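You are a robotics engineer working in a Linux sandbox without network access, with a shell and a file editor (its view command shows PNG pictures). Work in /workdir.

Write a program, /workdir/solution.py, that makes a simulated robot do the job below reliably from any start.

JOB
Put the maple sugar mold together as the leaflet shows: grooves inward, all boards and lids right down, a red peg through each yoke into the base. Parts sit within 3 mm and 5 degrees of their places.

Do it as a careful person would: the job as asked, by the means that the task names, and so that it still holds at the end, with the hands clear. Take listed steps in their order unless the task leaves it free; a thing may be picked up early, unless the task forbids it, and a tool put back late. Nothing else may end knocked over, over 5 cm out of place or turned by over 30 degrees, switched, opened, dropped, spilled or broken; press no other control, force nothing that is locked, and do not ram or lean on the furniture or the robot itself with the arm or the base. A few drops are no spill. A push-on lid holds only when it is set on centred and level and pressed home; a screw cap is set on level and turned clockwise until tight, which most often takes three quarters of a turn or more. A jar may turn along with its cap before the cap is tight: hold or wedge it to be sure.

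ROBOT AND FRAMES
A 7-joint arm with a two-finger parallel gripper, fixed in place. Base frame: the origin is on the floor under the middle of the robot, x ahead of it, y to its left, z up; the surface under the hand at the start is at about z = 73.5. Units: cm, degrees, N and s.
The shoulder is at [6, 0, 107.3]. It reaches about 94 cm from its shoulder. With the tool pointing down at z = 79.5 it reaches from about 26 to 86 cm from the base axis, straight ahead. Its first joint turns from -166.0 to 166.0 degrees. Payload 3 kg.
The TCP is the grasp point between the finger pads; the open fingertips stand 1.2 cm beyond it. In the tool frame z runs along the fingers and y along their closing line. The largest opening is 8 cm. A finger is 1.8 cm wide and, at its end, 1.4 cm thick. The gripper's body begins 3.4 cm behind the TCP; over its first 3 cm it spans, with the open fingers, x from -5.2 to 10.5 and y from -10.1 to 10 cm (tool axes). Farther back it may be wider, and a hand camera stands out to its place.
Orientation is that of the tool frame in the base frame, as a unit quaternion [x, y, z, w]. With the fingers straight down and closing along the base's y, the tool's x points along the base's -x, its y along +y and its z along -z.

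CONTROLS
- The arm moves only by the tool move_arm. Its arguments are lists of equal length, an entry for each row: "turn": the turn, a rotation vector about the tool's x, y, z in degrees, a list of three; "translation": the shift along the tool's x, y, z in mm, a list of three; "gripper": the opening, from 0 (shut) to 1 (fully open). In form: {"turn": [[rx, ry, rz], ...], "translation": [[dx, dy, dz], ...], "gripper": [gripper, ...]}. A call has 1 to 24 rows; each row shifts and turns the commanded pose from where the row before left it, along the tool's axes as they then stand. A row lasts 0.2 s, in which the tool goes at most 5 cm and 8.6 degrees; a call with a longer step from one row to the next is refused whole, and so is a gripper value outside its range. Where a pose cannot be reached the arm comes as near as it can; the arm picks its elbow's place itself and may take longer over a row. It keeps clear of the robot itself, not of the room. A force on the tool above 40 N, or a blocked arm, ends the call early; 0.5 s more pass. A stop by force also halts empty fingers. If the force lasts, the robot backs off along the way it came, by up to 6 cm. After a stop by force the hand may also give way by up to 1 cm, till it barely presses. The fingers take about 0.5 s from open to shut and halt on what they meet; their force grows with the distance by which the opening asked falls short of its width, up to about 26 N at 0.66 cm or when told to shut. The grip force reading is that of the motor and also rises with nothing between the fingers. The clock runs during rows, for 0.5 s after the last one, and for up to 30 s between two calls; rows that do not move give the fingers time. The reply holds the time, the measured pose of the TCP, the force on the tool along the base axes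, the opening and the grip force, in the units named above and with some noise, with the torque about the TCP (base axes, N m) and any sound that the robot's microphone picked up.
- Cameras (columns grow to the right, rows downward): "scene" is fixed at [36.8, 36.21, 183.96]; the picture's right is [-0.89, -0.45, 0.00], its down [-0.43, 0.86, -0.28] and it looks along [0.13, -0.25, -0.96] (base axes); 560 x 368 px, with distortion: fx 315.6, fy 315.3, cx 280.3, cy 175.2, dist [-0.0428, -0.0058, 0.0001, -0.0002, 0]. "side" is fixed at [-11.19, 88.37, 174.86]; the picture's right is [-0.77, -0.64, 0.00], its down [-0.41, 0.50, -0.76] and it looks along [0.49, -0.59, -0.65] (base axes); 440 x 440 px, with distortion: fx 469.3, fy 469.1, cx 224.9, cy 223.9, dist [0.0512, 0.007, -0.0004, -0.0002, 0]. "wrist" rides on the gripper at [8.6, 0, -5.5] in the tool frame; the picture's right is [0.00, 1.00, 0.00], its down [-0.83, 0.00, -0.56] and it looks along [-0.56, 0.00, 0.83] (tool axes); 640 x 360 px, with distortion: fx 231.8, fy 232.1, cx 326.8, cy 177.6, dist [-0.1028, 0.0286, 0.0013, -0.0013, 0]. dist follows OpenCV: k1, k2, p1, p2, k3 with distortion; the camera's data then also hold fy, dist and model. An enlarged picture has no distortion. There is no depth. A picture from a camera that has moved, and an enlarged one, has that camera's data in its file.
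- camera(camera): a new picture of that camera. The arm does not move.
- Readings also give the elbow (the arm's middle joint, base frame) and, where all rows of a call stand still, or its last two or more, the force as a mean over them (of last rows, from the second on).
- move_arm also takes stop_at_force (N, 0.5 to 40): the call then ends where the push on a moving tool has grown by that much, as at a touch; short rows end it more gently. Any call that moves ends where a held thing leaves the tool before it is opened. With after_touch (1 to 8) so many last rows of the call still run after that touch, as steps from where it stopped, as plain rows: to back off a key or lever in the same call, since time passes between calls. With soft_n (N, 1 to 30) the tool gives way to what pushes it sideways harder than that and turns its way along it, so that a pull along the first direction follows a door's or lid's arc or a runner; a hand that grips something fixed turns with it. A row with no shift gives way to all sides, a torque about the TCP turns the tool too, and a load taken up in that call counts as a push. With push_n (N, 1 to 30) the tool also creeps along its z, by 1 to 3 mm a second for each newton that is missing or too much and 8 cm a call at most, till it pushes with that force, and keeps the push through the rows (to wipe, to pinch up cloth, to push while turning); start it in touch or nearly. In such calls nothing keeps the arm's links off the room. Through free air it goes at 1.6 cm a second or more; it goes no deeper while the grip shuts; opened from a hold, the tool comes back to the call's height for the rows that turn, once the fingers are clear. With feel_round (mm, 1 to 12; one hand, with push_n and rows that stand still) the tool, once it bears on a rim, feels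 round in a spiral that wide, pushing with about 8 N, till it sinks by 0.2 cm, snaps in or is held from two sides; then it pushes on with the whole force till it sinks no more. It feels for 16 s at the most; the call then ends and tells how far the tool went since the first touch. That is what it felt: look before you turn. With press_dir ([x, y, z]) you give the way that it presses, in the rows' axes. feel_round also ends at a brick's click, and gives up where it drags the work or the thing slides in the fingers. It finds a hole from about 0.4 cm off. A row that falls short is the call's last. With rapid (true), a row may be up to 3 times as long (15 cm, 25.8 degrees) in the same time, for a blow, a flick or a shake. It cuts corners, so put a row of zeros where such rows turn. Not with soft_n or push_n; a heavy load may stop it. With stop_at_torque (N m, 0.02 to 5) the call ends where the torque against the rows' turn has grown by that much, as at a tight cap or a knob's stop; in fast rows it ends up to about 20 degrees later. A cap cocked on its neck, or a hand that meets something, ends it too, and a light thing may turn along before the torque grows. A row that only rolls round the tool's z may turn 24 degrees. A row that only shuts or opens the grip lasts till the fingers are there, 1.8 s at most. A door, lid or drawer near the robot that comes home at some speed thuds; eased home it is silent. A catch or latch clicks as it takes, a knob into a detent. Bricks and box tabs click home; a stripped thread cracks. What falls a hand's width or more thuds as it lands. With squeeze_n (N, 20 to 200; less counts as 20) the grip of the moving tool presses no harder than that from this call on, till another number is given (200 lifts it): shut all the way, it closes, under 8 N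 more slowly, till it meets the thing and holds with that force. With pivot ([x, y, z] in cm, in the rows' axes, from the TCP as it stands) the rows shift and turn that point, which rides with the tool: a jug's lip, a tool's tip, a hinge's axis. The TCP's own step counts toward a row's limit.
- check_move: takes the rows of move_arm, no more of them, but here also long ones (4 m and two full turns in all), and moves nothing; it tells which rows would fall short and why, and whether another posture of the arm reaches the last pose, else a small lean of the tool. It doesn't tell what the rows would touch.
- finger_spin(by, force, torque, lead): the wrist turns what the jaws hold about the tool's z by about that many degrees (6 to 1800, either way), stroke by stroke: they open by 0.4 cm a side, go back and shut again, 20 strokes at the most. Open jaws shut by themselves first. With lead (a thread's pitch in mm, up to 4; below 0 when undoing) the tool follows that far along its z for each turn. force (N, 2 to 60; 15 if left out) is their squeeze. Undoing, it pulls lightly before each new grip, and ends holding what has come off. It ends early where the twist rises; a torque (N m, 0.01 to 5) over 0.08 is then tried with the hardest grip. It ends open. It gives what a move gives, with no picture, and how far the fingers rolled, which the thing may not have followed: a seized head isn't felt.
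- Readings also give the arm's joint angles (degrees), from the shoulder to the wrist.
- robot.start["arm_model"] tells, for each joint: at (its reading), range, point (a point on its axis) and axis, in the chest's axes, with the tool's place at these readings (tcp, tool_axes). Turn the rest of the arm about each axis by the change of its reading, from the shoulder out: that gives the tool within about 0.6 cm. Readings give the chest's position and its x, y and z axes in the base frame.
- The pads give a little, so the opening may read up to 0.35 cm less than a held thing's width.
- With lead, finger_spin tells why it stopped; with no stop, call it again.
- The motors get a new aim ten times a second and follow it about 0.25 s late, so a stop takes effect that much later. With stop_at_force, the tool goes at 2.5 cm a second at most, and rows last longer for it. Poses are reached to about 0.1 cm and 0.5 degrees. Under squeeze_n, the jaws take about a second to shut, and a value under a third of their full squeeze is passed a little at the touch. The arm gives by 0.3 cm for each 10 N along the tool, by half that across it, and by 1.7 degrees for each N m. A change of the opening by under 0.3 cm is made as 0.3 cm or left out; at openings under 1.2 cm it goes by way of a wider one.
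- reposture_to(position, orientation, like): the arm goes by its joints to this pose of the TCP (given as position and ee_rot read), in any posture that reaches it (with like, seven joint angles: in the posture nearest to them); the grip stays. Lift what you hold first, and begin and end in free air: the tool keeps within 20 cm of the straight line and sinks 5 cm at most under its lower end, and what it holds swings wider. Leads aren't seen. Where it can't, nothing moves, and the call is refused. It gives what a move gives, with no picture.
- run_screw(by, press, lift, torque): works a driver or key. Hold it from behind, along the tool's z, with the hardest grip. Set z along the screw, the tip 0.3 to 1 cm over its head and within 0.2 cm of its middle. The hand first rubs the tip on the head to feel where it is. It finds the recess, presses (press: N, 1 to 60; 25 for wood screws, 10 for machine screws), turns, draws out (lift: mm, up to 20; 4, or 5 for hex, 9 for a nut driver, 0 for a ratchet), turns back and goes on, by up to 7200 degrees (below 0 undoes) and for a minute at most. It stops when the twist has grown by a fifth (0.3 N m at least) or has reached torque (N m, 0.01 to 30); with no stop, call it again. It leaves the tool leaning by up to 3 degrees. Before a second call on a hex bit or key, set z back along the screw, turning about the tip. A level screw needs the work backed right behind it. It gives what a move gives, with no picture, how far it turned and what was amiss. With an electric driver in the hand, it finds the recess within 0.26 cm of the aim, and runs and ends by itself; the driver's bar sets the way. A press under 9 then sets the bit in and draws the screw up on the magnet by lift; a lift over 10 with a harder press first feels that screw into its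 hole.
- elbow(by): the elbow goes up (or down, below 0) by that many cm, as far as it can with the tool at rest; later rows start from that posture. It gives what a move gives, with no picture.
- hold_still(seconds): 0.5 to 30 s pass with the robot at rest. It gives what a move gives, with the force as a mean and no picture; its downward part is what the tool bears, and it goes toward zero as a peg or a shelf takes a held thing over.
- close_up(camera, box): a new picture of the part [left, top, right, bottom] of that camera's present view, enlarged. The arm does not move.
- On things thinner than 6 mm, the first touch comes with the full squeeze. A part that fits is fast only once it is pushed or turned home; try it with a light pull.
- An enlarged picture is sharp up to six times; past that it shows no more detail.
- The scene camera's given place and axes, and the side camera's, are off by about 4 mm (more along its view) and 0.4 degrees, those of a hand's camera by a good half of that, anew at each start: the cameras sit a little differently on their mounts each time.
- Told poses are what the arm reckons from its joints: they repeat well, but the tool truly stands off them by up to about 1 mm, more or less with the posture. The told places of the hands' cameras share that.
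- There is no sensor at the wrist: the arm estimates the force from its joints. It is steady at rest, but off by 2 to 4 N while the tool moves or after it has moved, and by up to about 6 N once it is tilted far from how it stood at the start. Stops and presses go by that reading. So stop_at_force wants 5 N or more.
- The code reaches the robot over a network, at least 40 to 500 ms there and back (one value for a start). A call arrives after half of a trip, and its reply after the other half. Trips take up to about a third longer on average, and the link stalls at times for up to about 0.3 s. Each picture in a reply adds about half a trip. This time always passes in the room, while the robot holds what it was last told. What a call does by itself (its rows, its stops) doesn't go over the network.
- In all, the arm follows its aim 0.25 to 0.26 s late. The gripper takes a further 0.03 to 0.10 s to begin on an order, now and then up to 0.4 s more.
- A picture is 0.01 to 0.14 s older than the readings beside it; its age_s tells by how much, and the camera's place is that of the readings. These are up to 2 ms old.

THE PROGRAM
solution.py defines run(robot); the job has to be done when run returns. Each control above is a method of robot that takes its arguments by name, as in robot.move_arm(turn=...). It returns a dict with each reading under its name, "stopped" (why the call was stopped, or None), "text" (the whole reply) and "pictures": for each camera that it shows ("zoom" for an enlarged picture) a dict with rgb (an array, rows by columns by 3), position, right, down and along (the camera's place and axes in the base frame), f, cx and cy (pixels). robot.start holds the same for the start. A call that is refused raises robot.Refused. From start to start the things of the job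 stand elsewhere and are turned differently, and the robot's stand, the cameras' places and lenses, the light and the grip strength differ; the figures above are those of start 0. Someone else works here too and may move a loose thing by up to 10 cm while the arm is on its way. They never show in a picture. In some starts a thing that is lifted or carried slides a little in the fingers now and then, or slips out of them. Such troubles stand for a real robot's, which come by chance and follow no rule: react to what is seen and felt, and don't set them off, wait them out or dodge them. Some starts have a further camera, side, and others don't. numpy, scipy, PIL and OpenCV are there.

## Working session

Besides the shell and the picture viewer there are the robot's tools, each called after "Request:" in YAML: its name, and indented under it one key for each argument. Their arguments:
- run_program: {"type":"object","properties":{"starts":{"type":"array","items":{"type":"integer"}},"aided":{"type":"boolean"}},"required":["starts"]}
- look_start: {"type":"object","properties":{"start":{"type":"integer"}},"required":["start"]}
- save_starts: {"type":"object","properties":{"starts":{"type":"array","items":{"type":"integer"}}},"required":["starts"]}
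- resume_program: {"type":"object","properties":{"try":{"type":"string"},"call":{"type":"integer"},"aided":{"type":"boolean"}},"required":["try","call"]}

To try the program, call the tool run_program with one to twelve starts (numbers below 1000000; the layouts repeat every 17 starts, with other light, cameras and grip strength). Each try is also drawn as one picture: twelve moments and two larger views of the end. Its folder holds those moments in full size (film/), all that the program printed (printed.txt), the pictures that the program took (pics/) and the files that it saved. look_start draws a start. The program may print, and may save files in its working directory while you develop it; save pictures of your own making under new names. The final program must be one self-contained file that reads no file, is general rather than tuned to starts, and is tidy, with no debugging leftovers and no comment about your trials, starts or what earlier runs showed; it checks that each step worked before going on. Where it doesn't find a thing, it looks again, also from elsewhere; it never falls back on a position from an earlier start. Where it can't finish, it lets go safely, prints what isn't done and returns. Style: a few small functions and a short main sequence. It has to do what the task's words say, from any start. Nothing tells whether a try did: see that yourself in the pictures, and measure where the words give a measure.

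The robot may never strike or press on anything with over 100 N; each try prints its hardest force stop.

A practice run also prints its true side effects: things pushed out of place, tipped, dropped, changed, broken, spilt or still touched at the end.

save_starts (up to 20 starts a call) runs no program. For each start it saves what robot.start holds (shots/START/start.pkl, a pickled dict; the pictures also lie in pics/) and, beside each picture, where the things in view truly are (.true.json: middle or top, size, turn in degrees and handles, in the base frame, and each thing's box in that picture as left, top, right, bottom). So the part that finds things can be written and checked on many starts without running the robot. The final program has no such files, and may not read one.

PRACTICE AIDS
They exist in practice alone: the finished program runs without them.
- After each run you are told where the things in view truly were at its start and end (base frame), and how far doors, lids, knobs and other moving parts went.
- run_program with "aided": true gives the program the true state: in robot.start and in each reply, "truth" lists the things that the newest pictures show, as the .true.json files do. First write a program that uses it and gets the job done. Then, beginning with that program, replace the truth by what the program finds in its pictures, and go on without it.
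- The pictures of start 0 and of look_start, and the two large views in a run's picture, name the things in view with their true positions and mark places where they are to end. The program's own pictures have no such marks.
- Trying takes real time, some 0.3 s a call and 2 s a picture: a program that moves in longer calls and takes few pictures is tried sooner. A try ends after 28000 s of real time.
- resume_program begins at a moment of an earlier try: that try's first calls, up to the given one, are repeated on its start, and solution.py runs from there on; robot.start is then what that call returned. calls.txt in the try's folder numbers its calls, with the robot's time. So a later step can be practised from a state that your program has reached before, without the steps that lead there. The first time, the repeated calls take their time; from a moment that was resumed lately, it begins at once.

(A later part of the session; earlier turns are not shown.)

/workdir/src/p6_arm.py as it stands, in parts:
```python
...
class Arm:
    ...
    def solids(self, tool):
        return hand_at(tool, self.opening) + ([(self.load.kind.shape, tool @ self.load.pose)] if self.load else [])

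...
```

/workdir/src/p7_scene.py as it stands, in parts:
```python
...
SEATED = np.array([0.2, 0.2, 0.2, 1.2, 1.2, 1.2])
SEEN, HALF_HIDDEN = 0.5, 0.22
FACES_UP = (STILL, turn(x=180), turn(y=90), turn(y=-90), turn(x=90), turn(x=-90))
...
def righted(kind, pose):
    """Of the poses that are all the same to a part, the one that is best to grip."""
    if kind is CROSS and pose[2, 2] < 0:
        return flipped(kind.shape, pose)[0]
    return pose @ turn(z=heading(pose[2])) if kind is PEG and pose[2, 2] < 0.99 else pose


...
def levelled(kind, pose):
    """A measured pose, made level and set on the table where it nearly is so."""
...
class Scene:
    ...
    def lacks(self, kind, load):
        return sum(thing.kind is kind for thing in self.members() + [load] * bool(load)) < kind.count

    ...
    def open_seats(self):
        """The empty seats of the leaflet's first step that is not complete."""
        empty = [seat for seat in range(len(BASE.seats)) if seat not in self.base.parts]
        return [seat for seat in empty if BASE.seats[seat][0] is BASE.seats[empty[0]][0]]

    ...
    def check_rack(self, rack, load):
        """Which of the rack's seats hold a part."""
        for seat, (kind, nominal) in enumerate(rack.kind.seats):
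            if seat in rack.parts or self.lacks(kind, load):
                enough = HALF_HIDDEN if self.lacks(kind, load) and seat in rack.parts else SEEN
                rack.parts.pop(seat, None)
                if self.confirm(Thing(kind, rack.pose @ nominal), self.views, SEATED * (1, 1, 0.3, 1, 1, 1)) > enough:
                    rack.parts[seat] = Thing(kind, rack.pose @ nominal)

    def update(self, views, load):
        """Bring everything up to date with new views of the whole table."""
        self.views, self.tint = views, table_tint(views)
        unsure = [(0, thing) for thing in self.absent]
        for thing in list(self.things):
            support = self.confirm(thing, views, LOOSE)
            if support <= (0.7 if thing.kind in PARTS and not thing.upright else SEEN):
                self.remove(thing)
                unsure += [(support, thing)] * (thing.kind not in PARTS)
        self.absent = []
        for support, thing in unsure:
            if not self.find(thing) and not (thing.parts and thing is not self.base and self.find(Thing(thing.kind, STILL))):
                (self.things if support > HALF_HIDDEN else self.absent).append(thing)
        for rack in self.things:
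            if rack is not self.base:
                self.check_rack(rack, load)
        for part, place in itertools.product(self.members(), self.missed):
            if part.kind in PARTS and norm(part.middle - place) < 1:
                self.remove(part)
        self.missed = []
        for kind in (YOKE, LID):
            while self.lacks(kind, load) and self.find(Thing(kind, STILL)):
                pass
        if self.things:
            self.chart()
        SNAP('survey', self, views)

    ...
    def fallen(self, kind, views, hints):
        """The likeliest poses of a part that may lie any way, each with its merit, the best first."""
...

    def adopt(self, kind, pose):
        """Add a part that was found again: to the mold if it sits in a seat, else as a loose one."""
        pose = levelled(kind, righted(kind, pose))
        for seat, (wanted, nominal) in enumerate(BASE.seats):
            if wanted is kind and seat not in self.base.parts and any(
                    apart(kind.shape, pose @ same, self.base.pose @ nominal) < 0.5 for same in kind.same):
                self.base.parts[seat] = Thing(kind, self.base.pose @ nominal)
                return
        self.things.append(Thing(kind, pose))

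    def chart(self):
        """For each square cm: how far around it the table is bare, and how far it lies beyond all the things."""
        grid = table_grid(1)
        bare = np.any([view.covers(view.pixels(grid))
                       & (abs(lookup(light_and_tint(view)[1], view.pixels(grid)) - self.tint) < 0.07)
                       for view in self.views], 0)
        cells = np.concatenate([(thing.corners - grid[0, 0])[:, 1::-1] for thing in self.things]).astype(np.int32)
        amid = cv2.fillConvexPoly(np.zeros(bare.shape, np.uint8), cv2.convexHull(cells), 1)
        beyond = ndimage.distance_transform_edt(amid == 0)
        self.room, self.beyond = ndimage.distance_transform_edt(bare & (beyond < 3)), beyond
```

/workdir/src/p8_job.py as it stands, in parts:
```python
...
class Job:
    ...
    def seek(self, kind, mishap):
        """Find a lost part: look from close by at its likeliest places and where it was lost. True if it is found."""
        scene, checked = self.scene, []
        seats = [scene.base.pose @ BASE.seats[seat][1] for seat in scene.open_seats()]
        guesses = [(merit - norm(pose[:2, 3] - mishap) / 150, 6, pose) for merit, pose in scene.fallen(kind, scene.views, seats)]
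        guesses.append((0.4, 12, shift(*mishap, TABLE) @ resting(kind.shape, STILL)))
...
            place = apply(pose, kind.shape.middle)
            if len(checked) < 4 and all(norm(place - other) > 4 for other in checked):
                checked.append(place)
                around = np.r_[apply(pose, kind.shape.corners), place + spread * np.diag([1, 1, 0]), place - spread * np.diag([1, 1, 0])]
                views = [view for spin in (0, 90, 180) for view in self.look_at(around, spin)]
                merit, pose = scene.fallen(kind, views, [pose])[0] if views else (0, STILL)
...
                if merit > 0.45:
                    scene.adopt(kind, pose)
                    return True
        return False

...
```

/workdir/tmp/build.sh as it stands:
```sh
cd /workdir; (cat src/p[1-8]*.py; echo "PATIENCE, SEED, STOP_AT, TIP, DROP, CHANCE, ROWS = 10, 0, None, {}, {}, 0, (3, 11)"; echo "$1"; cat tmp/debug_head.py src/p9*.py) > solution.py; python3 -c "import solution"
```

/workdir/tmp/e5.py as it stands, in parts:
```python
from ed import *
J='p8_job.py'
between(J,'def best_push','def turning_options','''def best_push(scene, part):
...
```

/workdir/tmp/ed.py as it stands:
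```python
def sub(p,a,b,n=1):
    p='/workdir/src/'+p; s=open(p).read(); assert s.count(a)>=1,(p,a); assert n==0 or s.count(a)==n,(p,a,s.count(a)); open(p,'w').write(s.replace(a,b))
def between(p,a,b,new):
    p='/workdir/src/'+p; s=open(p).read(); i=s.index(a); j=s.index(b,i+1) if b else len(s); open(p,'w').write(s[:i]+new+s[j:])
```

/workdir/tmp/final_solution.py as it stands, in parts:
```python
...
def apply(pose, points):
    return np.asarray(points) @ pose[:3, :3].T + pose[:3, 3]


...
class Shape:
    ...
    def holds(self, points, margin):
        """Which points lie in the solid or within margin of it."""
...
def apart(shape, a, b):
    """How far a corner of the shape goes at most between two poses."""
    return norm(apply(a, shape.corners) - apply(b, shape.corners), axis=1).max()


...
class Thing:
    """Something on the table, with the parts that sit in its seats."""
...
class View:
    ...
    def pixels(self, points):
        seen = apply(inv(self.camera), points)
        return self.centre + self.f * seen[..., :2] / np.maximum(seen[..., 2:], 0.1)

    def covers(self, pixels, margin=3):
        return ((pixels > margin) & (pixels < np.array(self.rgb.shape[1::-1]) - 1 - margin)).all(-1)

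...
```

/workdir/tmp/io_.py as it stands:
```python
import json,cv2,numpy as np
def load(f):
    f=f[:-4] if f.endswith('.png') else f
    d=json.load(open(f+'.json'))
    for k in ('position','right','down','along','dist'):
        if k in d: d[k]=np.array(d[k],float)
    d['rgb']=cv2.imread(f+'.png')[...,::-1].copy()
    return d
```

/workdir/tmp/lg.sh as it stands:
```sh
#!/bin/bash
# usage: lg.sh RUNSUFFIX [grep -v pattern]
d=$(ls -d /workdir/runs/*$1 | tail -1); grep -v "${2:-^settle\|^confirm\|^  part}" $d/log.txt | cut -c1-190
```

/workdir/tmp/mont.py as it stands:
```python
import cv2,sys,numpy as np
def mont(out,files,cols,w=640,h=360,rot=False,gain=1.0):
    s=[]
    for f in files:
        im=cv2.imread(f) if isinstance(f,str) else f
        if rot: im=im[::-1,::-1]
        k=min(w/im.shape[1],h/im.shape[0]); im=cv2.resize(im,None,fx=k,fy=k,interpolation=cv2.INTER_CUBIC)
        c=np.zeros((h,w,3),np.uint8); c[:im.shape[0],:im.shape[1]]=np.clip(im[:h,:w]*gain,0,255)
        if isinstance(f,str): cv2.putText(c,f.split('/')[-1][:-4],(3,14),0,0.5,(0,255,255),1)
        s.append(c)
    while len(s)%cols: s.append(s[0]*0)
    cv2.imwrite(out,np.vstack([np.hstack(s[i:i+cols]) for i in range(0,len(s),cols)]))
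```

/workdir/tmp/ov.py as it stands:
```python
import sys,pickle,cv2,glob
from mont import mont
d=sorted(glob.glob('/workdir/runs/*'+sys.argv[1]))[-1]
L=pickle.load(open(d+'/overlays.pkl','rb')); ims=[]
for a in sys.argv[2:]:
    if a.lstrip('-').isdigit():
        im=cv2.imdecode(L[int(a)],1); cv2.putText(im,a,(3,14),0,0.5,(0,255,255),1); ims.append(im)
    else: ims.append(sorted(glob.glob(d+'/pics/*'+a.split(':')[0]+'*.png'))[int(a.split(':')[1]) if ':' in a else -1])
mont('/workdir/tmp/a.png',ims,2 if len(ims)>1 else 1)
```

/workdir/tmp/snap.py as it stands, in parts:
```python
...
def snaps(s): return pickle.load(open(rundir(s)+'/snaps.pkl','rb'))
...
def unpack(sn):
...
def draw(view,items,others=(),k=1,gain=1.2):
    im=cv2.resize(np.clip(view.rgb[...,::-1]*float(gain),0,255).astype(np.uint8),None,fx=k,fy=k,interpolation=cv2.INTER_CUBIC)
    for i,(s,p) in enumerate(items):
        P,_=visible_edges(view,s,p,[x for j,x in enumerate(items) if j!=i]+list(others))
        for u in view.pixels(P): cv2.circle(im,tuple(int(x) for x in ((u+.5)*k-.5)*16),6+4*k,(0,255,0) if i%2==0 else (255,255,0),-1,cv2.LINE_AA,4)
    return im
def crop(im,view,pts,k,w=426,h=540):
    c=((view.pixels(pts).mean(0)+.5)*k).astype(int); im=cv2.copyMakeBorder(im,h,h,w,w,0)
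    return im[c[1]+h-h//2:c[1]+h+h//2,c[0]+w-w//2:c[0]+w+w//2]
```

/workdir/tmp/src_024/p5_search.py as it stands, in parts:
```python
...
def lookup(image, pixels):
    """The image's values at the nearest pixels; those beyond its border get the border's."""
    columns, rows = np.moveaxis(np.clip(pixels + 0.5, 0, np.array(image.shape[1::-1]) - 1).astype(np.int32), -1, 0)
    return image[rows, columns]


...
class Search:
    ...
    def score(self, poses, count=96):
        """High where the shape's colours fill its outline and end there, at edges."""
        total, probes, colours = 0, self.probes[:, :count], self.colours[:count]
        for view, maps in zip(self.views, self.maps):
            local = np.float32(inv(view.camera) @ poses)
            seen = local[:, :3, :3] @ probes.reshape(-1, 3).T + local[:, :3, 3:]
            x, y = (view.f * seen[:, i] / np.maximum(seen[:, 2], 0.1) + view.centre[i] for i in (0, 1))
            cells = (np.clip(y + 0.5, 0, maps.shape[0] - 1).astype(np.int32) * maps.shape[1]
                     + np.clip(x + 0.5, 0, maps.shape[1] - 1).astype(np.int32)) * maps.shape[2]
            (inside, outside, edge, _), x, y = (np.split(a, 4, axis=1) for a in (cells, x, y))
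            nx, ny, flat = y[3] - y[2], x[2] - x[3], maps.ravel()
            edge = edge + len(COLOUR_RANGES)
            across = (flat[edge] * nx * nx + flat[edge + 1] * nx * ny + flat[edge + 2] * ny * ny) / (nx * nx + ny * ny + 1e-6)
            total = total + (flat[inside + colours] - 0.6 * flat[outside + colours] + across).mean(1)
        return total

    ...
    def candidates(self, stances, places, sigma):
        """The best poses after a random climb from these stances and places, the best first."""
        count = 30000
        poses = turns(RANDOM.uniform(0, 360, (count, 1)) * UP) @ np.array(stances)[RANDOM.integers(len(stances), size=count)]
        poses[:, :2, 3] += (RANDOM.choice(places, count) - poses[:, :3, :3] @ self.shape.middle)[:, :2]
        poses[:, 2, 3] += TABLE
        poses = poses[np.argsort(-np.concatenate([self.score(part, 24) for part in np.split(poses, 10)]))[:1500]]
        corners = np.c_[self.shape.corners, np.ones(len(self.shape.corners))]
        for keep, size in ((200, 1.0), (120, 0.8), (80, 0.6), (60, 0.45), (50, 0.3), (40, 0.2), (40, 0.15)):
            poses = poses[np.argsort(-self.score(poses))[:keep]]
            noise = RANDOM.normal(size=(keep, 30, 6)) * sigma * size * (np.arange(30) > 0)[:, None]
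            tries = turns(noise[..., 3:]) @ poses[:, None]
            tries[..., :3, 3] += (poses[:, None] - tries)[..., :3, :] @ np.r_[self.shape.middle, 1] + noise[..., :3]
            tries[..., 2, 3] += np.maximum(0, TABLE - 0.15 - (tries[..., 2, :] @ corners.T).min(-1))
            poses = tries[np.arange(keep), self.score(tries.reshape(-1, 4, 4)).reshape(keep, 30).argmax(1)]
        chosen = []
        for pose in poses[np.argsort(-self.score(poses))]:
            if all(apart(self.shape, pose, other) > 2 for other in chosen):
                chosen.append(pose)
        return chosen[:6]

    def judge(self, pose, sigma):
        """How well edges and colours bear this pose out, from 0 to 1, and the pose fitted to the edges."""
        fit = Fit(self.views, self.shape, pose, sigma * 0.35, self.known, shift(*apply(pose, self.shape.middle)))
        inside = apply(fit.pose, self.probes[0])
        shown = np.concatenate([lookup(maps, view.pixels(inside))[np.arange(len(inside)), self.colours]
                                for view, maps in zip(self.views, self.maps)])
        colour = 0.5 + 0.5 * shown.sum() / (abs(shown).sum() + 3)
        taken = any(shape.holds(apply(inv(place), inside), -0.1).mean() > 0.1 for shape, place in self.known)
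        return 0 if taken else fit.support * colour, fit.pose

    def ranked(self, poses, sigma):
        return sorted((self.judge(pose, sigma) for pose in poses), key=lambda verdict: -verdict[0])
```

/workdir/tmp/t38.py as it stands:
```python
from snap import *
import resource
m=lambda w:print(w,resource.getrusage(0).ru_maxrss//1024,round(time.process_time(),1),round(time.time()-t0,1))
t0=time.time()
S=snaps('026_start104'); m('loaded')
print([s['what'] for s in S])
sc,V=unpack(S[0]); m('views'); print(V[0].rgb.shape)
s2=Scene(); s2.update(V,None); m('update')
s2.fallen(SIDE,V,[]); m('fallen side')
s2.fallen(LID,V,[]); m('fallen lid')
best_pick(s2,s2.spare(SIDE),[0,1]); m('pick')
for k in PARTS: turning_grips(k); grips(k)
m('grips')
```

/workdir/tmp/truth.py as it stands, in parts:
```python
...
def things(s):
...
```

```bash
cd /workdir/tmp && python3 - <<'EOF'
from ed import *
sub('p7_scene.py',"""                enough = HALF_HIDDEN if self.lacks(kind, load) and seat in rack.parts else SEEN
                rack.parts.pop(seat, None)
""","""                enough = HALF_HIDDEN if rack.parts.pop(seat, None) else PLAIN
""")
sub('p7_scene.py',"SEEN, HALF_HIDDEN = 0.5, 0.22","PLAIN, SEEN, HALF_HIDDEN = 0.7, 0.5, 0.22")
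sub('p7_scene.py',"(0.7 if thing.kind in PARTS","(PLAIN if thing.kind in PARTS")
between('p7_scene.py',"    def adopt(self","    def chart(",'''    def vacancies(self, kind):
        """The empty seats for this kind, in the base and in racks: the holder, the seat and its pose."""
        return [(thing, seat, thing.pose @ nominal) for thing in self.things
                for seat, (wanted, nominal) in enumerate(thing.kind.seats) if wanted is kind and seat not in thing.parts]

    def adopt(self, kind, pose):
        """Add a part that was found again: to the seat that it sits in, else as a loose one."""
        pose = levelled(kind, righted(kind, pose))
        for holder, seat, nominal in self.vacancies(kind):
            if any(apart(kind.shape, pose @ same, nominal) < 0.5 for same in kind.same):
                holder.parts[seat] = Thing(kind, nominal)
                return
        self.things.append(Thing(kind, pose))

''')
sub('p5_search.py',"""        taken = any(shape.holds(apply(inv(place), inside), -0.1).mean() > 0.1 for shape, place in self.known)
        return 0 if taken else fit.support * colour, fit.pose""","""        buried = max([shape.holds(apply(inv(place), inside), -0.1).mean() for shape, place in self.known], default=0)
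        return fit.support * colour * (buried < (0.55 if self.shape is PEG.shape else 0.1)), fit.pose""")
sub('p8_job.py',"""        seats = [scene.base.pose @ BASE.seats[seat][1] for seat in scene.open_seats()]
        guesses = [(merit - norm(pose[:2, 3] - mishap) / 150, 6, pose) for merit, pose in scene.fallen(kind, scene.views, seats)]
""","""        seats = [pose for _, _, pose in scene.vacancies(kind)]
        guesses = [(merit - norm(pose[:2, 3] - mishap) / 150, 6, pose) for merit, pose in scene.fallen(kind, scene.views, [])]
""")
sub('p8_job.py',"""scene.fallen(kind, views, [pose])[0] if views""","""scene.fallen(kind, views, hints)[0] if views""")
sub('p8_job.py',"""                merit, pose = scene.fallen(kind, views, hints)""","""                hints = [pose] + [seat for seat in seats if norm(seat[:2, 3] - place[:2]) < spread]
                merit, pose = scene.fallen(kind, views, hints)""")
EOF
sed -n '/    def seek/,/def take_stock/p' ../src/p8_job.py
cat > t39.py <<'EOF'
from snap import *
# peg seeks: does the looser overlap limit bring false finds, and is a peg found in its block / seat?
for run in ('025_start0','025_start1','025_start15','025_start5'):
    for i,sn in enumerate(snaps(run)):
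        if sn['what']=='seek' and sn['kind']=='peg':
            sc,V=unpack(sn); r=sc.fallen(PEG,V,[p for _,_,p in sc.vacancies(PEG)])
            print(run,i,[(round(m,2),apply(p,PEG.shape.middle).round(0).tolist()) for m,p in r[:1]+[x for x in r if norm(apply(x[1],PEG.shape.middle)-apply(r[0][1],PEG.shape.middle))>3][:1]])
            for t in sc.things:
                for seat,p in list(t.parts.items()):
                    if p.kind is PEG and all(v.covers(v.pixels(p.middle)) for v in V):
                        sc2,_=unpack(sn); sc2.things.append(Thing(PEG,r[0][1])); h=[x for x in sc2.things if x.kind is t.kind][0]; del h.parts[seat]
                        m,q=sc2.fallen(PEG,V,[p for _,_,p in sc2.vacancies(PEG)])[0]; sc2.adopt(PEG,q); print('   in',t.kind.name,round(m,2),seat in h.parts)
EOF
python3 t39.py
```

```text
    def seek(self, kind, mishap):
        """Find a lost part: look from close by at its likeliest places and where it was lost. True if it is found."""
        scene, checked = self.scene, []
        seats = [pose for _, _, pose in scene.vacancies(kind)]
        guesses = [(merit - norm(pose[:2, 3] - mishap) / 150, 6, pose) for merit, pose in scene.fallen(kind, scene.views, [])]
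        guesses.append((0.4, 12, shift(*mishap, TABLE) @ resting(kind.shape, STILL)))
        for _, spread, pose in sorted(guesses, key=lambda guess: -guess[0]):
            place = apply(pose, kind.shape.middle)
            if len(checked) < 4 and all(norm(place - other) > 4 for other in checked):
                checked.append(place)
                around = np.r_[apply(pose, kind.shape.corners), place + spread * np.diag([1, 1, 0]), place - spread * np.diag([1, 1, 0])]
                views = [view for spin in (0, 90, 180) for view in self.look_at(around, spin)]
                hints = [pose] + [seat for seat in seats if norm(seat[:2, 3] - place[:2]) < spread]
                merit, pose = scene.fallen(kind, views, hints)[0] if views else (0, STILL)
                LOG('seek', kind.name, _, place, merit, six_of(pose)); SNAP('seek', scene, views, kind); [DRAW(v, kind.shape, pose, scene.solids()) for v in views]
                if merit > 0.45:
                    scene.adopt(kind, pose)
                    return True
        return False

    def take_stock(self):
025_start0 18 [(np.float64(0.6), [52.0, -25.0, 74.0]), (np.float64(0.01), [51.0, -33.0, 78.0])]
025_start1 17 [(np.float64(0.68), [64.0, -7.0, 74.0]), (np.float64(0.08), [66.0, -1.0, 75.0])]
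025_start15 21 [(np.float64(0.64), [70.0, -26.0, 74.0]), (np.float64(0.19), [73.0, -20.0, 75.0])]
   in peg block 0.32 True
025_start5 19 [(np.float64(0.79), [39.0, -52.0, 74.0]), (np.float64(0.24), [38.0, -51.0, 78.0])]
025_start5 22 [(np.float64(0.78), [40.0, -55.0, 74.0]), (np.float32(0.0), [49.0, -43.0, 79.0])]
025_start5 27 [(np.float64(0.75), [33.0, -49.0, 74.0]), (np.float64(0.13), [49.0, -44.0, 79.0])]
```

```bash
cd /workdir/tmp && python3 - <<'EOF'
from ed import *
between('p5_search.py',"        shown = np.concatenate([lookup(maps, view.pixels(inside))","    def ranked(",'''        buried = sum((shape.holds(apply(inv(place), inside), -0.1) for shape, place in self.known), np.zeros(len(inside))) > 0
        if buried.mean() > (0.55 if self.shape is PEG.shape else 0.1):
            return 0, fit.pose
        shown = np.concatenate([lookup(maps, view.pixels(inside))[~buried, self.colours[~buried]]
                                for view, maps in zip(self.views, self.maps)])
        return fit.support * (0.5 + 0.5 * shown.sum() / (abs(shown).sum() + 3)), fit.pose

''')
EOF
cat > t40.py <<'EOF'
from snap import *
sn=snaps('025_start15')[21]
sc,V=unpack(sn); sc.things.append(Thing(PEG,sc.fallen(PEG,V,[])[0][1]))
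b=[t for t in sc.things if t.kind is PEG_BLOCK][0]; print(list(b.parts)); s=list(b.parts)[0]; p=b.parts.pop(s)
f=Fit(V,PEG.shape,p.pose,SEATED,sc.solids()); print(f.support,f.count)
print([round(m,2) for m,_ in sc.fallen(PEG,V,[p.pose])[:3]])
mont('a.png',[crop(draw(v,[(PEG.shape,f.pose)],sc.solids(),k=3),v,p.corners,3) for v in V],3)
# pegs seated in the mold
for run in ('025_start0','025_start1'):
    sn=[s for s in snaps(run) if s['what']=='inspect'][-1]; sc,V=unpack(sn)
    for seat in (9,10):
        p=sc.base.parts.pop(seat); print(run,seat,[round(m,2) for m,_ in sc.fallen(PEG,V,[p.pose])[:2]]); sc.base.parts[seat]=p
EOF
python3 t40.py
```

```text
[1]
0.7575522274669048 116
[np.float64(0.49), np.float64(0.49), np.float64(0.15)]
025_start0 9 [np.float64(0.65), np.float64(0.65)]
025_start0 10 [np.float64(0.72), np.float64(0.72)]
025_start1 9 [np.float64(0.56), np.float64(0.54)]
025_start1 10 [np.float64(0.62), np.float64(0.61)]
```

```bash
cd /workdir/tmp && python3 - <<'EOF'
from ed import *
sub('p5_search.py','''        total, probes, colours = 0, self.probes[:, :count], self.colours[:count]
''','''        if len(poses) > 500:
            return np.concatenate([self.score(some, count) for some in np.array_split(poses, 2)])
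        total, probes, colours = 0, self.probes[:, :count], self.colours[:count]
''')
sub('p5_search.py',"np.argsort(-np.concatenate([self.score(part, 24) for part in np.split(poses, 10)]))[:1500]","np.argsort(-self.score(poses, 24))[:1500]")
EOF
sed -i "s/^sc,V=unpack(S\[0\])/S=S[:1]; sc,V=unpack(S[0])/" t38.py; python3 t38.py; OPENBLAS_NUM_THREADS=1 OMP_NUM_THREADS=1 python3 t38.py | tail -4; cd ..;  bash tmp/build.sh "PATIENCE=14"
```

```text
loaded 107 0.8 0.0
['survey', 'survey', 'survey', 'inspect', 'survey', 'seek', 'inspect', 'survey', 'inspect']
views 129 0.8 0.1
(358, 640, 3)
update 211 26.2 21.5
fallen side 211 36.6 29.3
fallen lid 211 45.8 36.2
pick 211 45.9 36.3
grips 211 50.1 40.5
fallen side 211 33.6 33.4
fallen lid 211 40.4 40.3
pick 211 40.5 40.4
grips 211 44.3 44.3
```

Request:
run_program:
  starts: [118,119,120,123,126,127]

```text
start 118: the program ran to its end; ended at 972 s after 486 calls; force stops 0; side effects: none; picture: runs/029_start118/film.png
truly, at the start (base frame, cm): sugar mold base middle [52.3, 22.1, 74.7], turned 25.0 degrees; grooved side board middle [65.2, 50.1, 76.9], turned -94.0 degrees; grooved side board middle [59.8, 50.5, 76.9], turned 86.0 degrees; cross board middle [46.2, 59.0, 76.5], turned -87.0 degrees; cross board middle [46.5, 54.8, 76.5], turned -87.0 degrees; cross board middle [46.7, 50.7, 76.5], turned -87.0 degrees; cross board middle [47.0, 46.5, 76.5], turned -87.0 degrees; cross board middle [47.2, 42.3, 76.5], turned -87.0 degrees; dark yoke middle [44.9, 0.9, 75.1], turned -32.0 degrees; red peg middle [42.1, -20.9, 78.4], turned -122.0 degrees; dark yoke middle [42.4, -9.9, 75.1], turned 101.0 degrees; red peg middle [46.3, -23.5, 78.4], turned -122.0 degrees; press lid middle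 [55.3, 1.5, 75.3], turned -79.0 degrees; press lid middle [54.2, -12.2, 75.3], turned -122.0 degrees; press lid middle [65.2, -5.1, 75.3], turned -127.0 degrees; press lid middle [76.3, -16.3, 75.3], turned -81.0 degrees
truly, at the end (base frame, cm): sugar mold base middle [52.4, 22.0, 74.7], turned 25.0 degrees; grooved side board middle [53.8, 19.1, 77.9], turned -155.0 degrees; grooved side board middle [51.1, 24.9, 77.9], turned 25.0 degrees; cross board middle [52.4, 22.1, 78.3], turned -155.0 degrees; cross board middle [61.8, 26.5, 78.3], turned -155.0 degrees; cross board middle [57.1, 24.3, 78.3], turned -155.0 degrees; cross board middle [43.0, 17.7, 78.3], turned -155.0 degrees; cross board middle [47.7, 19.9, 78.3], turned 25.0 degrees; dark yoke middle [41.2, 16.7, 79.7], turned 25.0 degrees; red peg middle [41.1, 16.7, 79.1], turned -47.0 degrees; dark yoke middle [63.7, 27.2, 79.7], turned -155.0 degrees; red peg middle [63.6, 27.2, 79.1], turned -5.0 degrees; press lid middle [45.5, 18.7, 81.7], turned -156.0 degrees; press lid middle [50.1, 20.9, 81.7], turned -156.0 degrees; press lid middle [54.8, 23.1, 81.7], turned -156.0 degrees; press lid middle [59.6, 25.3, 81.7], turned 25.0 degrees
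454 7 the yoke fell out of the fingers
done 15 [] 971.7

start 119: the program ran to its end; ended at 885 s after 483 calls; force stops 0; side effects: none; picture: runs/029_start119/film.png
truly, at the start (base frame, cm): sugar mold base middle [63.4, 6.3, 74.7], turned 119.0 degrees; grooved side board middle [73.2, 41.0, 76.9], turned -97.0 degrees; grooved side board middle [67.9, 41.7, 76.9], turned 83.0 degrees; cross board middle [54.4, 46.2, 76.5], turned -101.0 degrees; cross board middle [53.5, 42.1, 76.5], turned -101.0 degrees; cross board middle [52.7, 38.0, 76.5], turned -101.0 degrees; cross board middle [51.9, 33.9, 76.5], turned -101.0 degrees; cross board middle [51.1, 29.7, 76.5], turned -101.0 degrees; dark yoke middle [48.7, -14.7, 75.1], turned -63.0 degrees; red peg middle [50.5, -33.3, 78.4], turned -119.0 degrees; dark yoke middle [56.1, -24.2, 75.1], turned -49.0 degrees; red peg middle [54.9, -35.7, 78.4], turned -119.0 degrees; press lid middle [67.5, -16.7, 75.3], turned -88.0 degrees; press lid middle [67.4, -28.1, 75.3], turned -91.0 degrees; press lid middle [81.8, -16.8, 75.3], turned -75.0 degrees; press lid middle [79.4, -28.9, 75.3], turned -57.0 degrees
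truly, at the end (base frame, cm): sugar mold base middle [63.4, 6.4, 74.7], turned 120.0 degrees; grooved side board middle [66.2, 7.9, 77.9], turned -61.0 degrees; grooved side board middle [60.7, 4.8, 77.9], turned 120.0 degrees; cross board middle [68.6, -2.7, 78.3], turned 119.0 degrees; cross board middle [66.0, 1.9, 78.3], turned 119.0 degrees; cross board middle [63.5, 6.4, 78.3], turned 119.0 degrees; cross board middle [61.0, 10.9, 78.3], turned 119.0 degrees; cross board middle [58.4, 15.5, 78.3], turned -61.0 degrees; dark yoke middle [69.5, -4.4, 79.7], turned -61.0 degrees; red peg middle [57.4, 17.2, 79.1], turned -31.0 degrees; dark yoke middle [57.3, 17.1, 79.7], turned -60.0 degrees; red peg middle [69.5, -4.4, 79.1], turned -61.0 degrees; press lid middle [59.7, 13.1, 81.7], turned -60.0 degrees; press lid middle [64.7, 4.1, 81.7], turned -61.0 degrees; press lid middle [62.2, 8.7, 81.7], turned -61.0 degrees; press lid middle [67.3, -0.4, 81.7], turned -61.0 degrees
434 8 the yoke fell out of the fingers
738 14 the lid fell out of the fingers
done 15 [] 884.8

start 120: the program ran to its end; ended at 826 s after 482 calls; force stops 0; side effects: none; picture: runs/029_start120/film.png
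truly, at the start (base frame, cm): sugar mold base middle [60.7, 9.2, 74.7], turned 22.0 degrees; grooved side board middle [75.6, 39.9, 76.9], turned -78.0 degrees; grooved side board middle [70.3, 38.7, 76.9], turned 102.0 degrees; cross board middle [58.3, 41.2, 76.5], turned -83.0 degrees; cross board middle [58.8, 37.1, 76.5], turned -83.0 degrees; cross board middle [59.2, 32.9, 76.5], turned -83.0 degrees; cross board middle [59.7, 28.7, 76.5], turned -83.0 degrees; cross board middle [60.2, 24.5, 76.5], turned -83.0 degrees; dark yoke middle [55.3, -6.7, 75.1], turned -117.0 degrees; red peg middle [53.8, -26.9, 78.4], turned -68.0 degrees; dark yoke middle [49.3, -18.9, 75.1], turned -85.0 degrees; red peg middle [58.5, -25.0, 78.4], turned -68.0 degrees; press lid middle [68.1, -13.3, 75.3], turned -82.0 degrees; press lid middle [68.2, -22.0, 75.3], turned -90.0 degrees; press lid middle [76.7, -9.2, 75.3], turned -101.0 degrees; press lid middle [79.5, -22.2, 75.3], turned -53.0 degrees
truly, at the end (base frame, cm): sugar mold base middle [60.5, 9.1, 74.7], turned 22.0 degrees; grooved side board middle [61.6, 6.1, 77.9], turned -158.0 degrees; grooved side board middle [59.3, 12.0, 77.9], turned 22.0 degrees; cross board middle [50.8, 5.1, 78.3], turned 21.0 degrees; cross board middle [55.7, 7.1, 78.3], turned 22.0 degrees; cross board middle [60.4, 9.1, 78.3], turned 22.0 degrees; cross board middle [65.3, 11.1, 78.3], turned 22.0 degrees; cross board middle [70.1, 13.0, 78.3], turned 22.0 degrees; dark yoke middle [71.9, 13.6, 79.7], turned 22.0 degrees; red peg middle [48.9, 4.3, 79.1], turned -68.0 degrees; dark yoke middle [48.9, 4.3, 79.7], turned 22.0 degrees; red peg middle [71.9, 13.6, 79.1], turned -19.0 degrees; press lid middle [63.0, 10.1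, 81.7], turned 22.0 degrees; press lid middle [58.2, 8.0, 81.7], turned 22.0 degrees; press lid middle [53.3, 6.0, 81.7], turned 22.0 degrees; press lid middle [67.7, 12.0, 81.7], turned 22.0 degrees
168 2 the cross board fell out of the fingers
done 15 [] 825.6

start 123: the program ran to its end; ended at 1057 s after 569 calls; force stops 0; side effects: none; picture: runs/029_start123/film.png
truly, at the start (base frame, cm): sugar mold base middle [56.1, 22.1, 74.7], turned 32.0 degrees; grooved side board middle [70.5, 56.6, 76.9], turned -78.0 degrees; grooved side board middle [65.2, 55.5, 76.9], turned 102.0 degrees; cross board middle [54.8, 59.1, 76.5], turned -97.0 degrees; cross board middle [54.3, 54.9, 76.5], turned -97.0 degrees; cross board middle [53.8, 50.7, 76.5], turned -97.0 degrees; cross board middle [53.3, 46.5, 76.5], turned -97.0 degrees; cross board middle [52.8, 42.4, 76.5], turned -97.0 degrees; dark yoke middle [46.3, 3.3, 75.1], turned -107.0 degrees; red peg middle [46.5, -20.6, 78.4], turned -99.0 degrees; dark yoke middle [48.0, -6.6, 75.1], turned -158.0 degrees; red peg middle [51.4, -21.5, 78.4], turned -99.0 degrees; press lid middle [62.4, -2.4, 75.3], turned -102.0 degrees; press lid middle [58.8, -11.5, 75.3], turned -109.0 degrees; press lid middle [71.3, -2.0, 75.3], turned -84.0 degrees; press lid middle [77.1, -11.3, 75.3], turned -117.0 degrees
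truly, at the end (base frame, cm): sugar mold base middle [55.8, 22.0, 74.7], turned 32.0 degrees; grooved side board middle [57.4, 19.3, 77.9], turned -148.0 degrees; grooved side board middle [54.1, 24.7, 77.9], turned 32.0 degrees; cross board middle [64.6, 27.6, 78.3], turned 32.0 degrees; cross board middle [60.2, 24.8, 78.3], turned -148.0 degrees; cross board middle [55.7, 22.0, 78.3], turned -148.0 degrees; cross board middle [51.4, 19.3, 78.3], turned -148.0 degrees; cross board middle [46.9, 16.5, 78.3], turned -148.0 degrees; dark yoke middle [45.2, 15.4, 79.7], turned -148.0 degrees; red peg middle [45.3, 15.4, 79.1], turned -58.0 degrees; dark yoke middle [66.2, 28.5, 79.7], turned -148.0 degrees; red peg middle [66.3, 28.5, 79.1], turned -29.0 degrees; press lid middle [57.8, 23.3, 81.7], turned -148.0 degrees; press lid middle [62.2, 26.2, 81.7], turned -148.0 degrees; press lid middle [49.0, 17.8, 81.7], turned -148.0 degrees; press lid middle [53.5, 20.6, 81.7], turned -148.0 degrees
189 2 the cross board fell out of the fingers
777 12 the lid fell out of the fingers
917 14 the lid fell out of the fingers
done 15 [] 1056.9

start 126: the program ran to its end; ended at 759 s after 430 calls; force stops 0; side effects: none; picture: runs/029_start126/film.png
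truly, at the start (base frame, cm): sugar mold base middle [73.2, 12.5, 74.7], turned -91.0 degrees; grooved side board middle [81.0, 47.9, 76.9], turned -84.0 degrees; grooved side board middle [75.6, 47.3, 76.9], turned 96.0 degrees; cross board middle [60.7, 52.5, 76.5], turned -85.0 degrees; cross board middle [61.1, 48.3, 76.5], turned -85.0 degrees; cross board middle [61.4, 44.1, 76.5], turned -85.0 degrees; cross board middle [61.8, 39.9, 76.5], turned -85.0 degrees; cross board middle [62.1, 35.8, 76.5], turned -85.0 degrees; dark yoke middle [56.6, 0.4, 75.1], turned -83.0 degrees; red peg middle [63.0, -31.4, 78.4], turned -67.0 degrees; dark yoke middle [57.8, -19.4, 75.1], turned -80.0 degrees; red peg middle [67.6, -29.4, 78.4], turned -67.0 degrees; press lid middle [65.7, -9.4, 75.3], turned -123.0 degrees; press lid middle [72.1, -21.4, 75.3], turned -91.0 degrees; press lid middle [76.4, -10.8, 75.3], turned 70.0 degrees; press lid middle [90.3, -18.7, 75.3], turned -74.0 degrees
truly, at the end (base frame, cm): sugar mold base middle [73.1, 12.4, 74.7], turned -91.0 degrees; grooved side board middle [76.2, 12.3, 77.9], turned -91.0 degrees; grooved side board middle [69.9, 12.5, 77.9], turned 89.0 degrees; cross board middle [73.3, 22.8, 78.3], turned -91.0 degrees; cross board middle [73.2, 17.6, 78.3], turned -91.0 degrees; cross board middle [73.1, 12.3, 78.3], turned -91.0 degrees; cross board middle [73.0, 7.1, 78.3], turned -91.0 degrees; cross board middle [72.9, 1.9, 78.3], turned -91.0 degrees; dark yoke middle [73.3, 24.7, 79.7], turned -91.0 degrees; red peg middle [72.8, 0.0, 79.1], turned -31.0 degrees; dark yoke middle [72.8, 0.0, 79.7], turned -91.0 degrees; red peg middle [73.3, 24.7, 79.1], turned -31.0 degrees; press lid middle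 [73.2, 20.2, 81.7], turned -91.0 degrees; press lid middle [73.0, 4.6, 81.7], turned -90.0 degrees; press lid middle [73.1, 14.9, 81.7], turned 89.0 degrees; press lid middle [73.0, 9.7, 81.7], turned -91.0 degrees
done 15 [] 759.2

start 127: the program ran to its end; ended at 777 s after 448 calls; force stops 0; side effects: none; picture: runs/029_start127/film.png
truly, at the start (base frame, cm): sugar mold base middle [35.5, 49.8, 74.7], turned 90.0 degrees; grooved side board middle [22.8, 81.5, 76.9], turned -37.0 degrees; grooved side board middle [19.5, 77.2, 76.9], turned 143.0 degrees; cross board middle [7.1, 71.8, 76.5], turned -70.0 degrees; cross board middle [8.6, 67.9, 76.5], turned -70.0 degrees; cross board middle [10.0, 63.9, 76.5], turned -70.0 degrees; cross board middle [11.4, 60.0, 76.5], turned -70.0 degrees; cross board middle [12.9, 56.0, 76.5], turned -70.0 degrees; dark yoke middle [43.3, 26.8, 75.1], turned 112.0 degrees; red peg middle [68.0, 27.5, 78.4], turned -77.0 degrees; dark yoke middle [47.8, 20.3, 75.1], turned -63.0 degrees; red peg middle [72.9, 28.6, 78.4], turned -77.0 degrees; press lid middle [53.5, 37.0, 75.3], turned -33.0 degrees; press lid middle [61.5, 34.3, 75.3], turned -54.0 degrees; press lid middle [66.8, 48.3, 75.3], turned -59.0 degrees; press lid middle [73.9, 39.7, 75.3], turned -40.0 degrees
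truly, at the end (base frame, cm): sugar mold base middle [35.4, 49.8, 74.7], turned 90.0 degrees; grooved side board middle [38.6, 50.5, 78.3], turned -90.0 degrees; grooved side board middle [32.2, 50.5, 78.3], turned 90.0 degrees; cross board middle [35.4, 61.0, 78.3], turned -90.0 degrees; cross board middle [53.0, 28.1, 75.9], turned 90.0 degrees; cross board middle [10.0, 63.9, 76.5], turned -70.0 degrees; cross board middle [11.5, 59.9, 76.5], turned -70.0 degrees; cross board middle [12.9, 56.0, 76.5], turned -70.0 degrees; dark yoke middle [43.3, 26.8, 75.1], turned 112.0 degrees; red peg middle [68.0, 27.5, 78.4], turned -77.0 degrees; dark yoke middle [47.8, 20.3, 75.1], turned -63.0 degrees; red peg middle [72.9, 28.6, 78.4], turned -77.0 degrees; press lid middle [53.5, 37.0, 75.3], turned -33.0 degrees; press lid middle [61.5, 34.3, 75.3], turned -54.0 degrees; press lid middle [66.8, 48.3, 75.3], turned -59.0 degrees; press lid middle [73.9, 39.7, 75.3], turned -40.0 degrees
267 3 the base is not where it was
304 3 the base is not where it was
344 3 the base is not where it was
381 3 the base is not where it was
418 3 the base is not where it was
456 3 the base is not where it was
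494 3 the base is not where it was
530 3 the base is not where it was
568 3 the base is not where it was
605 3 the base is not where it was
642 3 the base is not where it was
679 3 the base is not where it was
716 3 the base is not where it was
753 3 the base is not where it was
done 3 [] 776.8
```

```bash
cd /workdir; bash tmp/lg.sh 029_start127 '^find' | awk '/^calib/{m=1} m&&/TROUBLE/{c++} m&&c<2' | grep -v '^confirm \(lid\|yoke\|peg\|leaflet\|.* rack\)' | cut -c1-160 | head -100; tail -1 runs/029_start127/log.txt
```

```text
calib 0.75 [-0.31 0.32 -0.23 -0.09 0.02 0.03]
calib 0.81 [-0.31 0.37 -0.23 -0.03 -0.01 0.01]
calib 0.85 [ 0.16 0.03 -0.2 -0.21 -0.41 -0.03]
calib 0.89 [ 0.43 0.4 -0.25 -0.29 -0.33 -0.01]
calib 0.89 [ 0.42 0.39 -0.21 0.04 -0.35 -0.1 ]
spread [np.float64(0.0), np.float64(0.09), np.float64(0.12), np.float64(0.05), np.float64(0.03)]
mount [-0.28 -0. 0.07 -0.01 -0.22 0. ]
confirm base 0.81 2440 [ 0.36 -0.28 0.12 -0.07 -0.03 -0.11]
confirm side board 0.75 1487 [-0. -0.06 0.01 0.24 -0.97 -0.28]
confirm side board 0.75 808 [-0.03 -0.03 0.09 -0.84 -0.81 -0.41]
confirm cross board 0.85 503 [-0.07 0.08 -0.01 0.7 0.27 -0.01]
confirm cross board 0.73 480 [ 0. -0.02 -0.02 0.02 0.13 0.1 ]
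confirm cross board 0.87 477 [ 0.01 -0.03 0.01 0.08 0.29 0.25]
confirm cross board 0.87 476 [-0.01 -0.04 -0.01 0.29 0.28 0.19]
confirm cross board 0.84 467 [ 0. -0.05 -0.08 0.84 0.82 -0.39]
snap 1 survey
=== pick side board [ 19.59 76.72 74.32 -0.07 -0.06 -36.94] grip [ 0. 0. 4.7 0. -0. 180. ] 0.00 1.30 3.70 [63.1 -0.04 0.08] 70.70
confirm side board 0.65 212 [ 0.34 0.03 0.02 -0. -0.02 0.1 ] #0
settle 0 [[0.2, -0.5]]
grip 1.28 41.80 [0.5, 1.9, 1.4]
=== insert 0 86.60
hold 0.58 92 [0.13 0. 0.25 0.04 0.86 0.15] 1.28 #1
confirm base 0.63 269 [-0.12 0.27 -0.03 -0.02 0.04 0.05] #2
settle 5 [[-0.4, 0.1], [-0.8, -0.0]]
slid [[135.8, -0.8, 65.3], [-137.1, -0.4, 2.8]] [0.7, 0.7, 1.3]
slid [[140.4, -0.7, 33.3], [-137.8, -1.5, 1.2]] [0.0, 1.7, 0.0]
slid [[137.9, -1.0, 15.8], [-141.8, -1.8, 3.1]] [-0.2, 2.0, -2.1]
STOP stopped in row 3: the force on the tool change [0.0, 1.5, 0.1] [32.12, 49.86, 80.78] 107.20
slid [[139.8, -1.8, 4.8], [-140.2, -0.6, 2.8]] [0.0, 1.5, 0.1]
enter [[139.8, -1.8, 4.8], [-140.2, -0.6, 2.8]] [0.0, 1.5, 0.1]
gap 0.38 [[139.8, -1.8, 4.8], [-140.2, -0.6, 2.8]] [0.0, 1.5, 0.1] [-0.18, 0.21, 0.05]
=== insert 0 108.40
hold 0.60 87 [0.16 0. 0.03 0.02 0.47 0.16] 1.28 #3
confirm base 0.58 261 [ 0.01 -0.02 -0.04 -0.01 0.04 -0.01] #4
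settle 2 [[-0.5, -0.1], [-0.2, -0.3]]
slid [[136.8, -1.1, 2.7], [-136.1, -1.3, 65.3]] [1.1, 1.2, 0.2]
slid [[138.6, -1.8, 1.9], [-139.7, -1.2, 32.7]] [-0.8, 1.4, 0.9]
slid [[140.7, -1.2, 2.1], [-138.9, -0.7, 16.4]] [-0.9, 0.8, 0.1]
STOP stopped in row 3: the force on the tool change [0.9, 1.3, 0.3] [32.17, 49.88, 80.79] 123.90
slid [[139.7, -0.0, 2.5], [-140.2, -1.4, 5.6]] [0.9, 1.3, 0.3]
enter [[139.7, -0.0, 2.5], [-140.2, -1.4, 5.6]] [0.9, 1.3, 0.3]
gap 0.41 [[139.7, -0.0, 2.5], [-140.2, -1.4, 5.6]] [0.9, 1.3, 0.3] [-0.14, 0.17, -0.07]
=== insert 0 125.10
hold 0.70 92 [ 0.1 -0.01 -0.06 0.02 0.61 0.04] 1.28 #5
confirm base 0.50 261 [ 0.02 0.03 -0.04 0. 0.04 0.01] #6
settle 1 [[0.0, -0.5], [-0.1, -0.7]]
slid [[135.9, -1.3, 64.8], [-137.0, -1.2, 2.2]] [0.8, 3.3, 3.0]
slid [[140.6, -1.6, 33.3], [-137.4, -2.0, 0.0]] [0.1, 1.8, 0.8]
slid [[138.2, -0.3, 15.9], [-141.5, -0.6, 3.1]] [0.2, 0.9, -0.3]
slid [[139.8, -0.9, 6.7], [-140.2, -0.4, 3.0]] [1.4, 0.7, 4.3]
enter [[139.8, -0.9, 6.7], [-140.2, -0.4, 3.0]] [1.4, 0.7, 4.3]
STOP stopped in row 3: the force on the tool change [0.1, -1.0, 3.8] [32.28, 50.0, 80.79] 140.70
gap 0.48 [[139.7, -0.8, 6.1], [-140.3, -0.4, 3.6]] [0.1, -1.0, 3.8] [-0.4, 0.15, -0.13]
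=== insert 0 141.90
hold 0.60 90 [ 0.08 -0. 0.04 0.01 0.25 -0.11] 1.28 #7
confirm base 0.54 264 [ 0.01 -0.06 -0.06 -0.01 0.05 0.02] #8
settle 8 [[-0.3, 0.3], [1.0, 0.0]]
slid [[136.2, -0.4, 2.0], [-136.1, -0.2, 67.1]] [1.1, -0.4, -2.5]
slid [[139.5, -1.0, 2.1], [-139.0, -1.1, 31.2]] [2.8, 0.0, -1.7]
slid [[141.1, -1.8, 2.6], [-138.6, -0.3, 15.9]] [0.6, 0.3, -1.0]
slid [[140.4, -0.7, 2.2], [-139.6, -0.4, 4.0]] [0.6, 1.7, 0.8]
enter [[140.4, -0.7, 2.2], [-139.6, -0.4, 4.0]] [0.6, 1.7, 0.8]
STOP stopped in row 4: the force on the tool change [-0.7, 2.0, 2.1] [32.24, 49.79, 80.39] 163.90
gap 0.12 [[140.5, -0.9, 0.5], [-139.5, -0.6, 1.9]] [-0.7, 2.0, 2.1] [-0.5, -0.04, -0.19]
confirm base 0.60 473 [-0.07 -0.21 -0.1 -0.11 -0.29 -0.3 ] #9
sits 0 0.46 307 [ 0.08 0.05 0.32 1.24 -0.02 0.03] 0.37 #9
=== pick side board [ 22.83 81.04 74.32 -0.07 0.09 143.06] grip [ 0. 0. 4.7 0. -8. 0. ] -6.00 1.30 3.70 [65.07 4.64 -8.74] 168.40
confirm side board 0.77 331 [ 0.01 0.24 -0.07 -0.07 -0.02 0.16] #10
settle 1 [[-0.4, 0.4]]
grip 1.30 42.70 [0.6, 0.6, 0.5]
=== insert 1 180.50
hold 0.94 105 [-0.35 0.01 0.08 0.04 0.47 0.07] 1.30 #11
confirm base 0.63 530 [-0.05 0.92 0.1 0.24 -0.13 0.34] #12
settle 5 [[0.5, -0.2], [-0.2, -0.3]]
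slid [[136.0, -1.6, 64.6], [-137.1, -0.4, 2.8]] [-1.5, 0.8, -4.7]
slid [[139.3, -1.0, 32.3], [-139.1, -1.0, 2.5]] [-1.3, 1.0, 0.8]
slid [[138.4, -1.1, 15.7], [-141.3, -1.6, 2.6]] [0.0, 1.3, -1.9]
slid [[140.3, -0.5, 4.9], [-139.7, -1.1, 3.3]] [0.1, 1.0, 1.7]
enter [[140.3, -0.5, 4.9], [-139.7, -1.1, 3.3]] [0.1, 1.0, 1.7]
STOP stopped in row 4: the force on the tool change [-0.7, 1.5, -0.2] [38.55, 50.02, 80.3] 202.30
gap 0.20 [[139.6, -0.5, 3.0], [-140.4, -1.4, 1.0]] [-0.7, 1.5, -0.2] [0.03, 0.07, 0.01]
confirm base 0.57 528 [ 0.09 -0.02 0.17 0.23 0.26 0.23] #13
sits 1 0.95 184 [-0.01 -0.02 0.11 -0.02 -0.65 -0.06] 0.28 #13
=== pick cross board [ 7.25 71.49 74.23 -0.17 0. 20.31] grip [ 0. 0. 3.7 0. -0. 180. ] 0.00 0.80 2.10 [111.31 -0.03 0.17] 206.80
confirm cross board 0.93 150 [-0.04 0.2 -0.02 -0.01 -0.04 -0.17] #14
settle 0 [[-0.5, 0.1]]
grip 0.80 41.70 [-0.1, 2.0, -0.6]
=== insert 2 219.90
hold 0.86 170 [-0.08 0.02 -0.01 -0.03 0.89 -0.1 ] 0.80 #15
confirm base 0.55 912 [-0.05 0.13 0.02 0.7 0.05 0.05] #16
part 0 0.74 432 [ 0.01 -0.03 -0. -0.06 0.04 -0.11]
part 1 0.80 178 [-0.01 -0.02 0.01 -0.03 -0.02 0.14]
settle 8 [[-0.1, -0.7], [-0.1, -0.7]]
enter [[28.3, 0.9, 44.4], [-27.7, 0.9, 44.5]] [-0.5, 1.7, 0.8]
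gap -0.51 [[27.9, 1.1, -5.1], [-28.1, 1.1, -5.2]] [3.1, 1.0, 0.0] [-0.2, 0.13, 0.04]
confirm base 0.55 955 [ 0.06 0.09 0.05 0.4 -0.34 -0.45] #17
sits 2 0.92 106 [ 0.07 0.07 0.24 -0.16 1.64 0.36] 0.35 #17
=== pick cross board [ 8.71 67.55 74.24 -0.17 0. 20.31] grip [ 0. 0. 3.7 0. -0. 180. ] 0.00 0.80 2.10 [112.6 -0.03 0.16] 247.10
confirm cross board 0.93 153 [-0.03 0.13 -0.03 -0. -0.03 -0.14] #18
settle 3 [[-0.1, 0.0]]
peak MB 231 cpu 83.16
```

```bash
cd /workdir/tmp; python3 ov.py 029_start127 1 2 8 9 12 13
```

```text
(no output)
```

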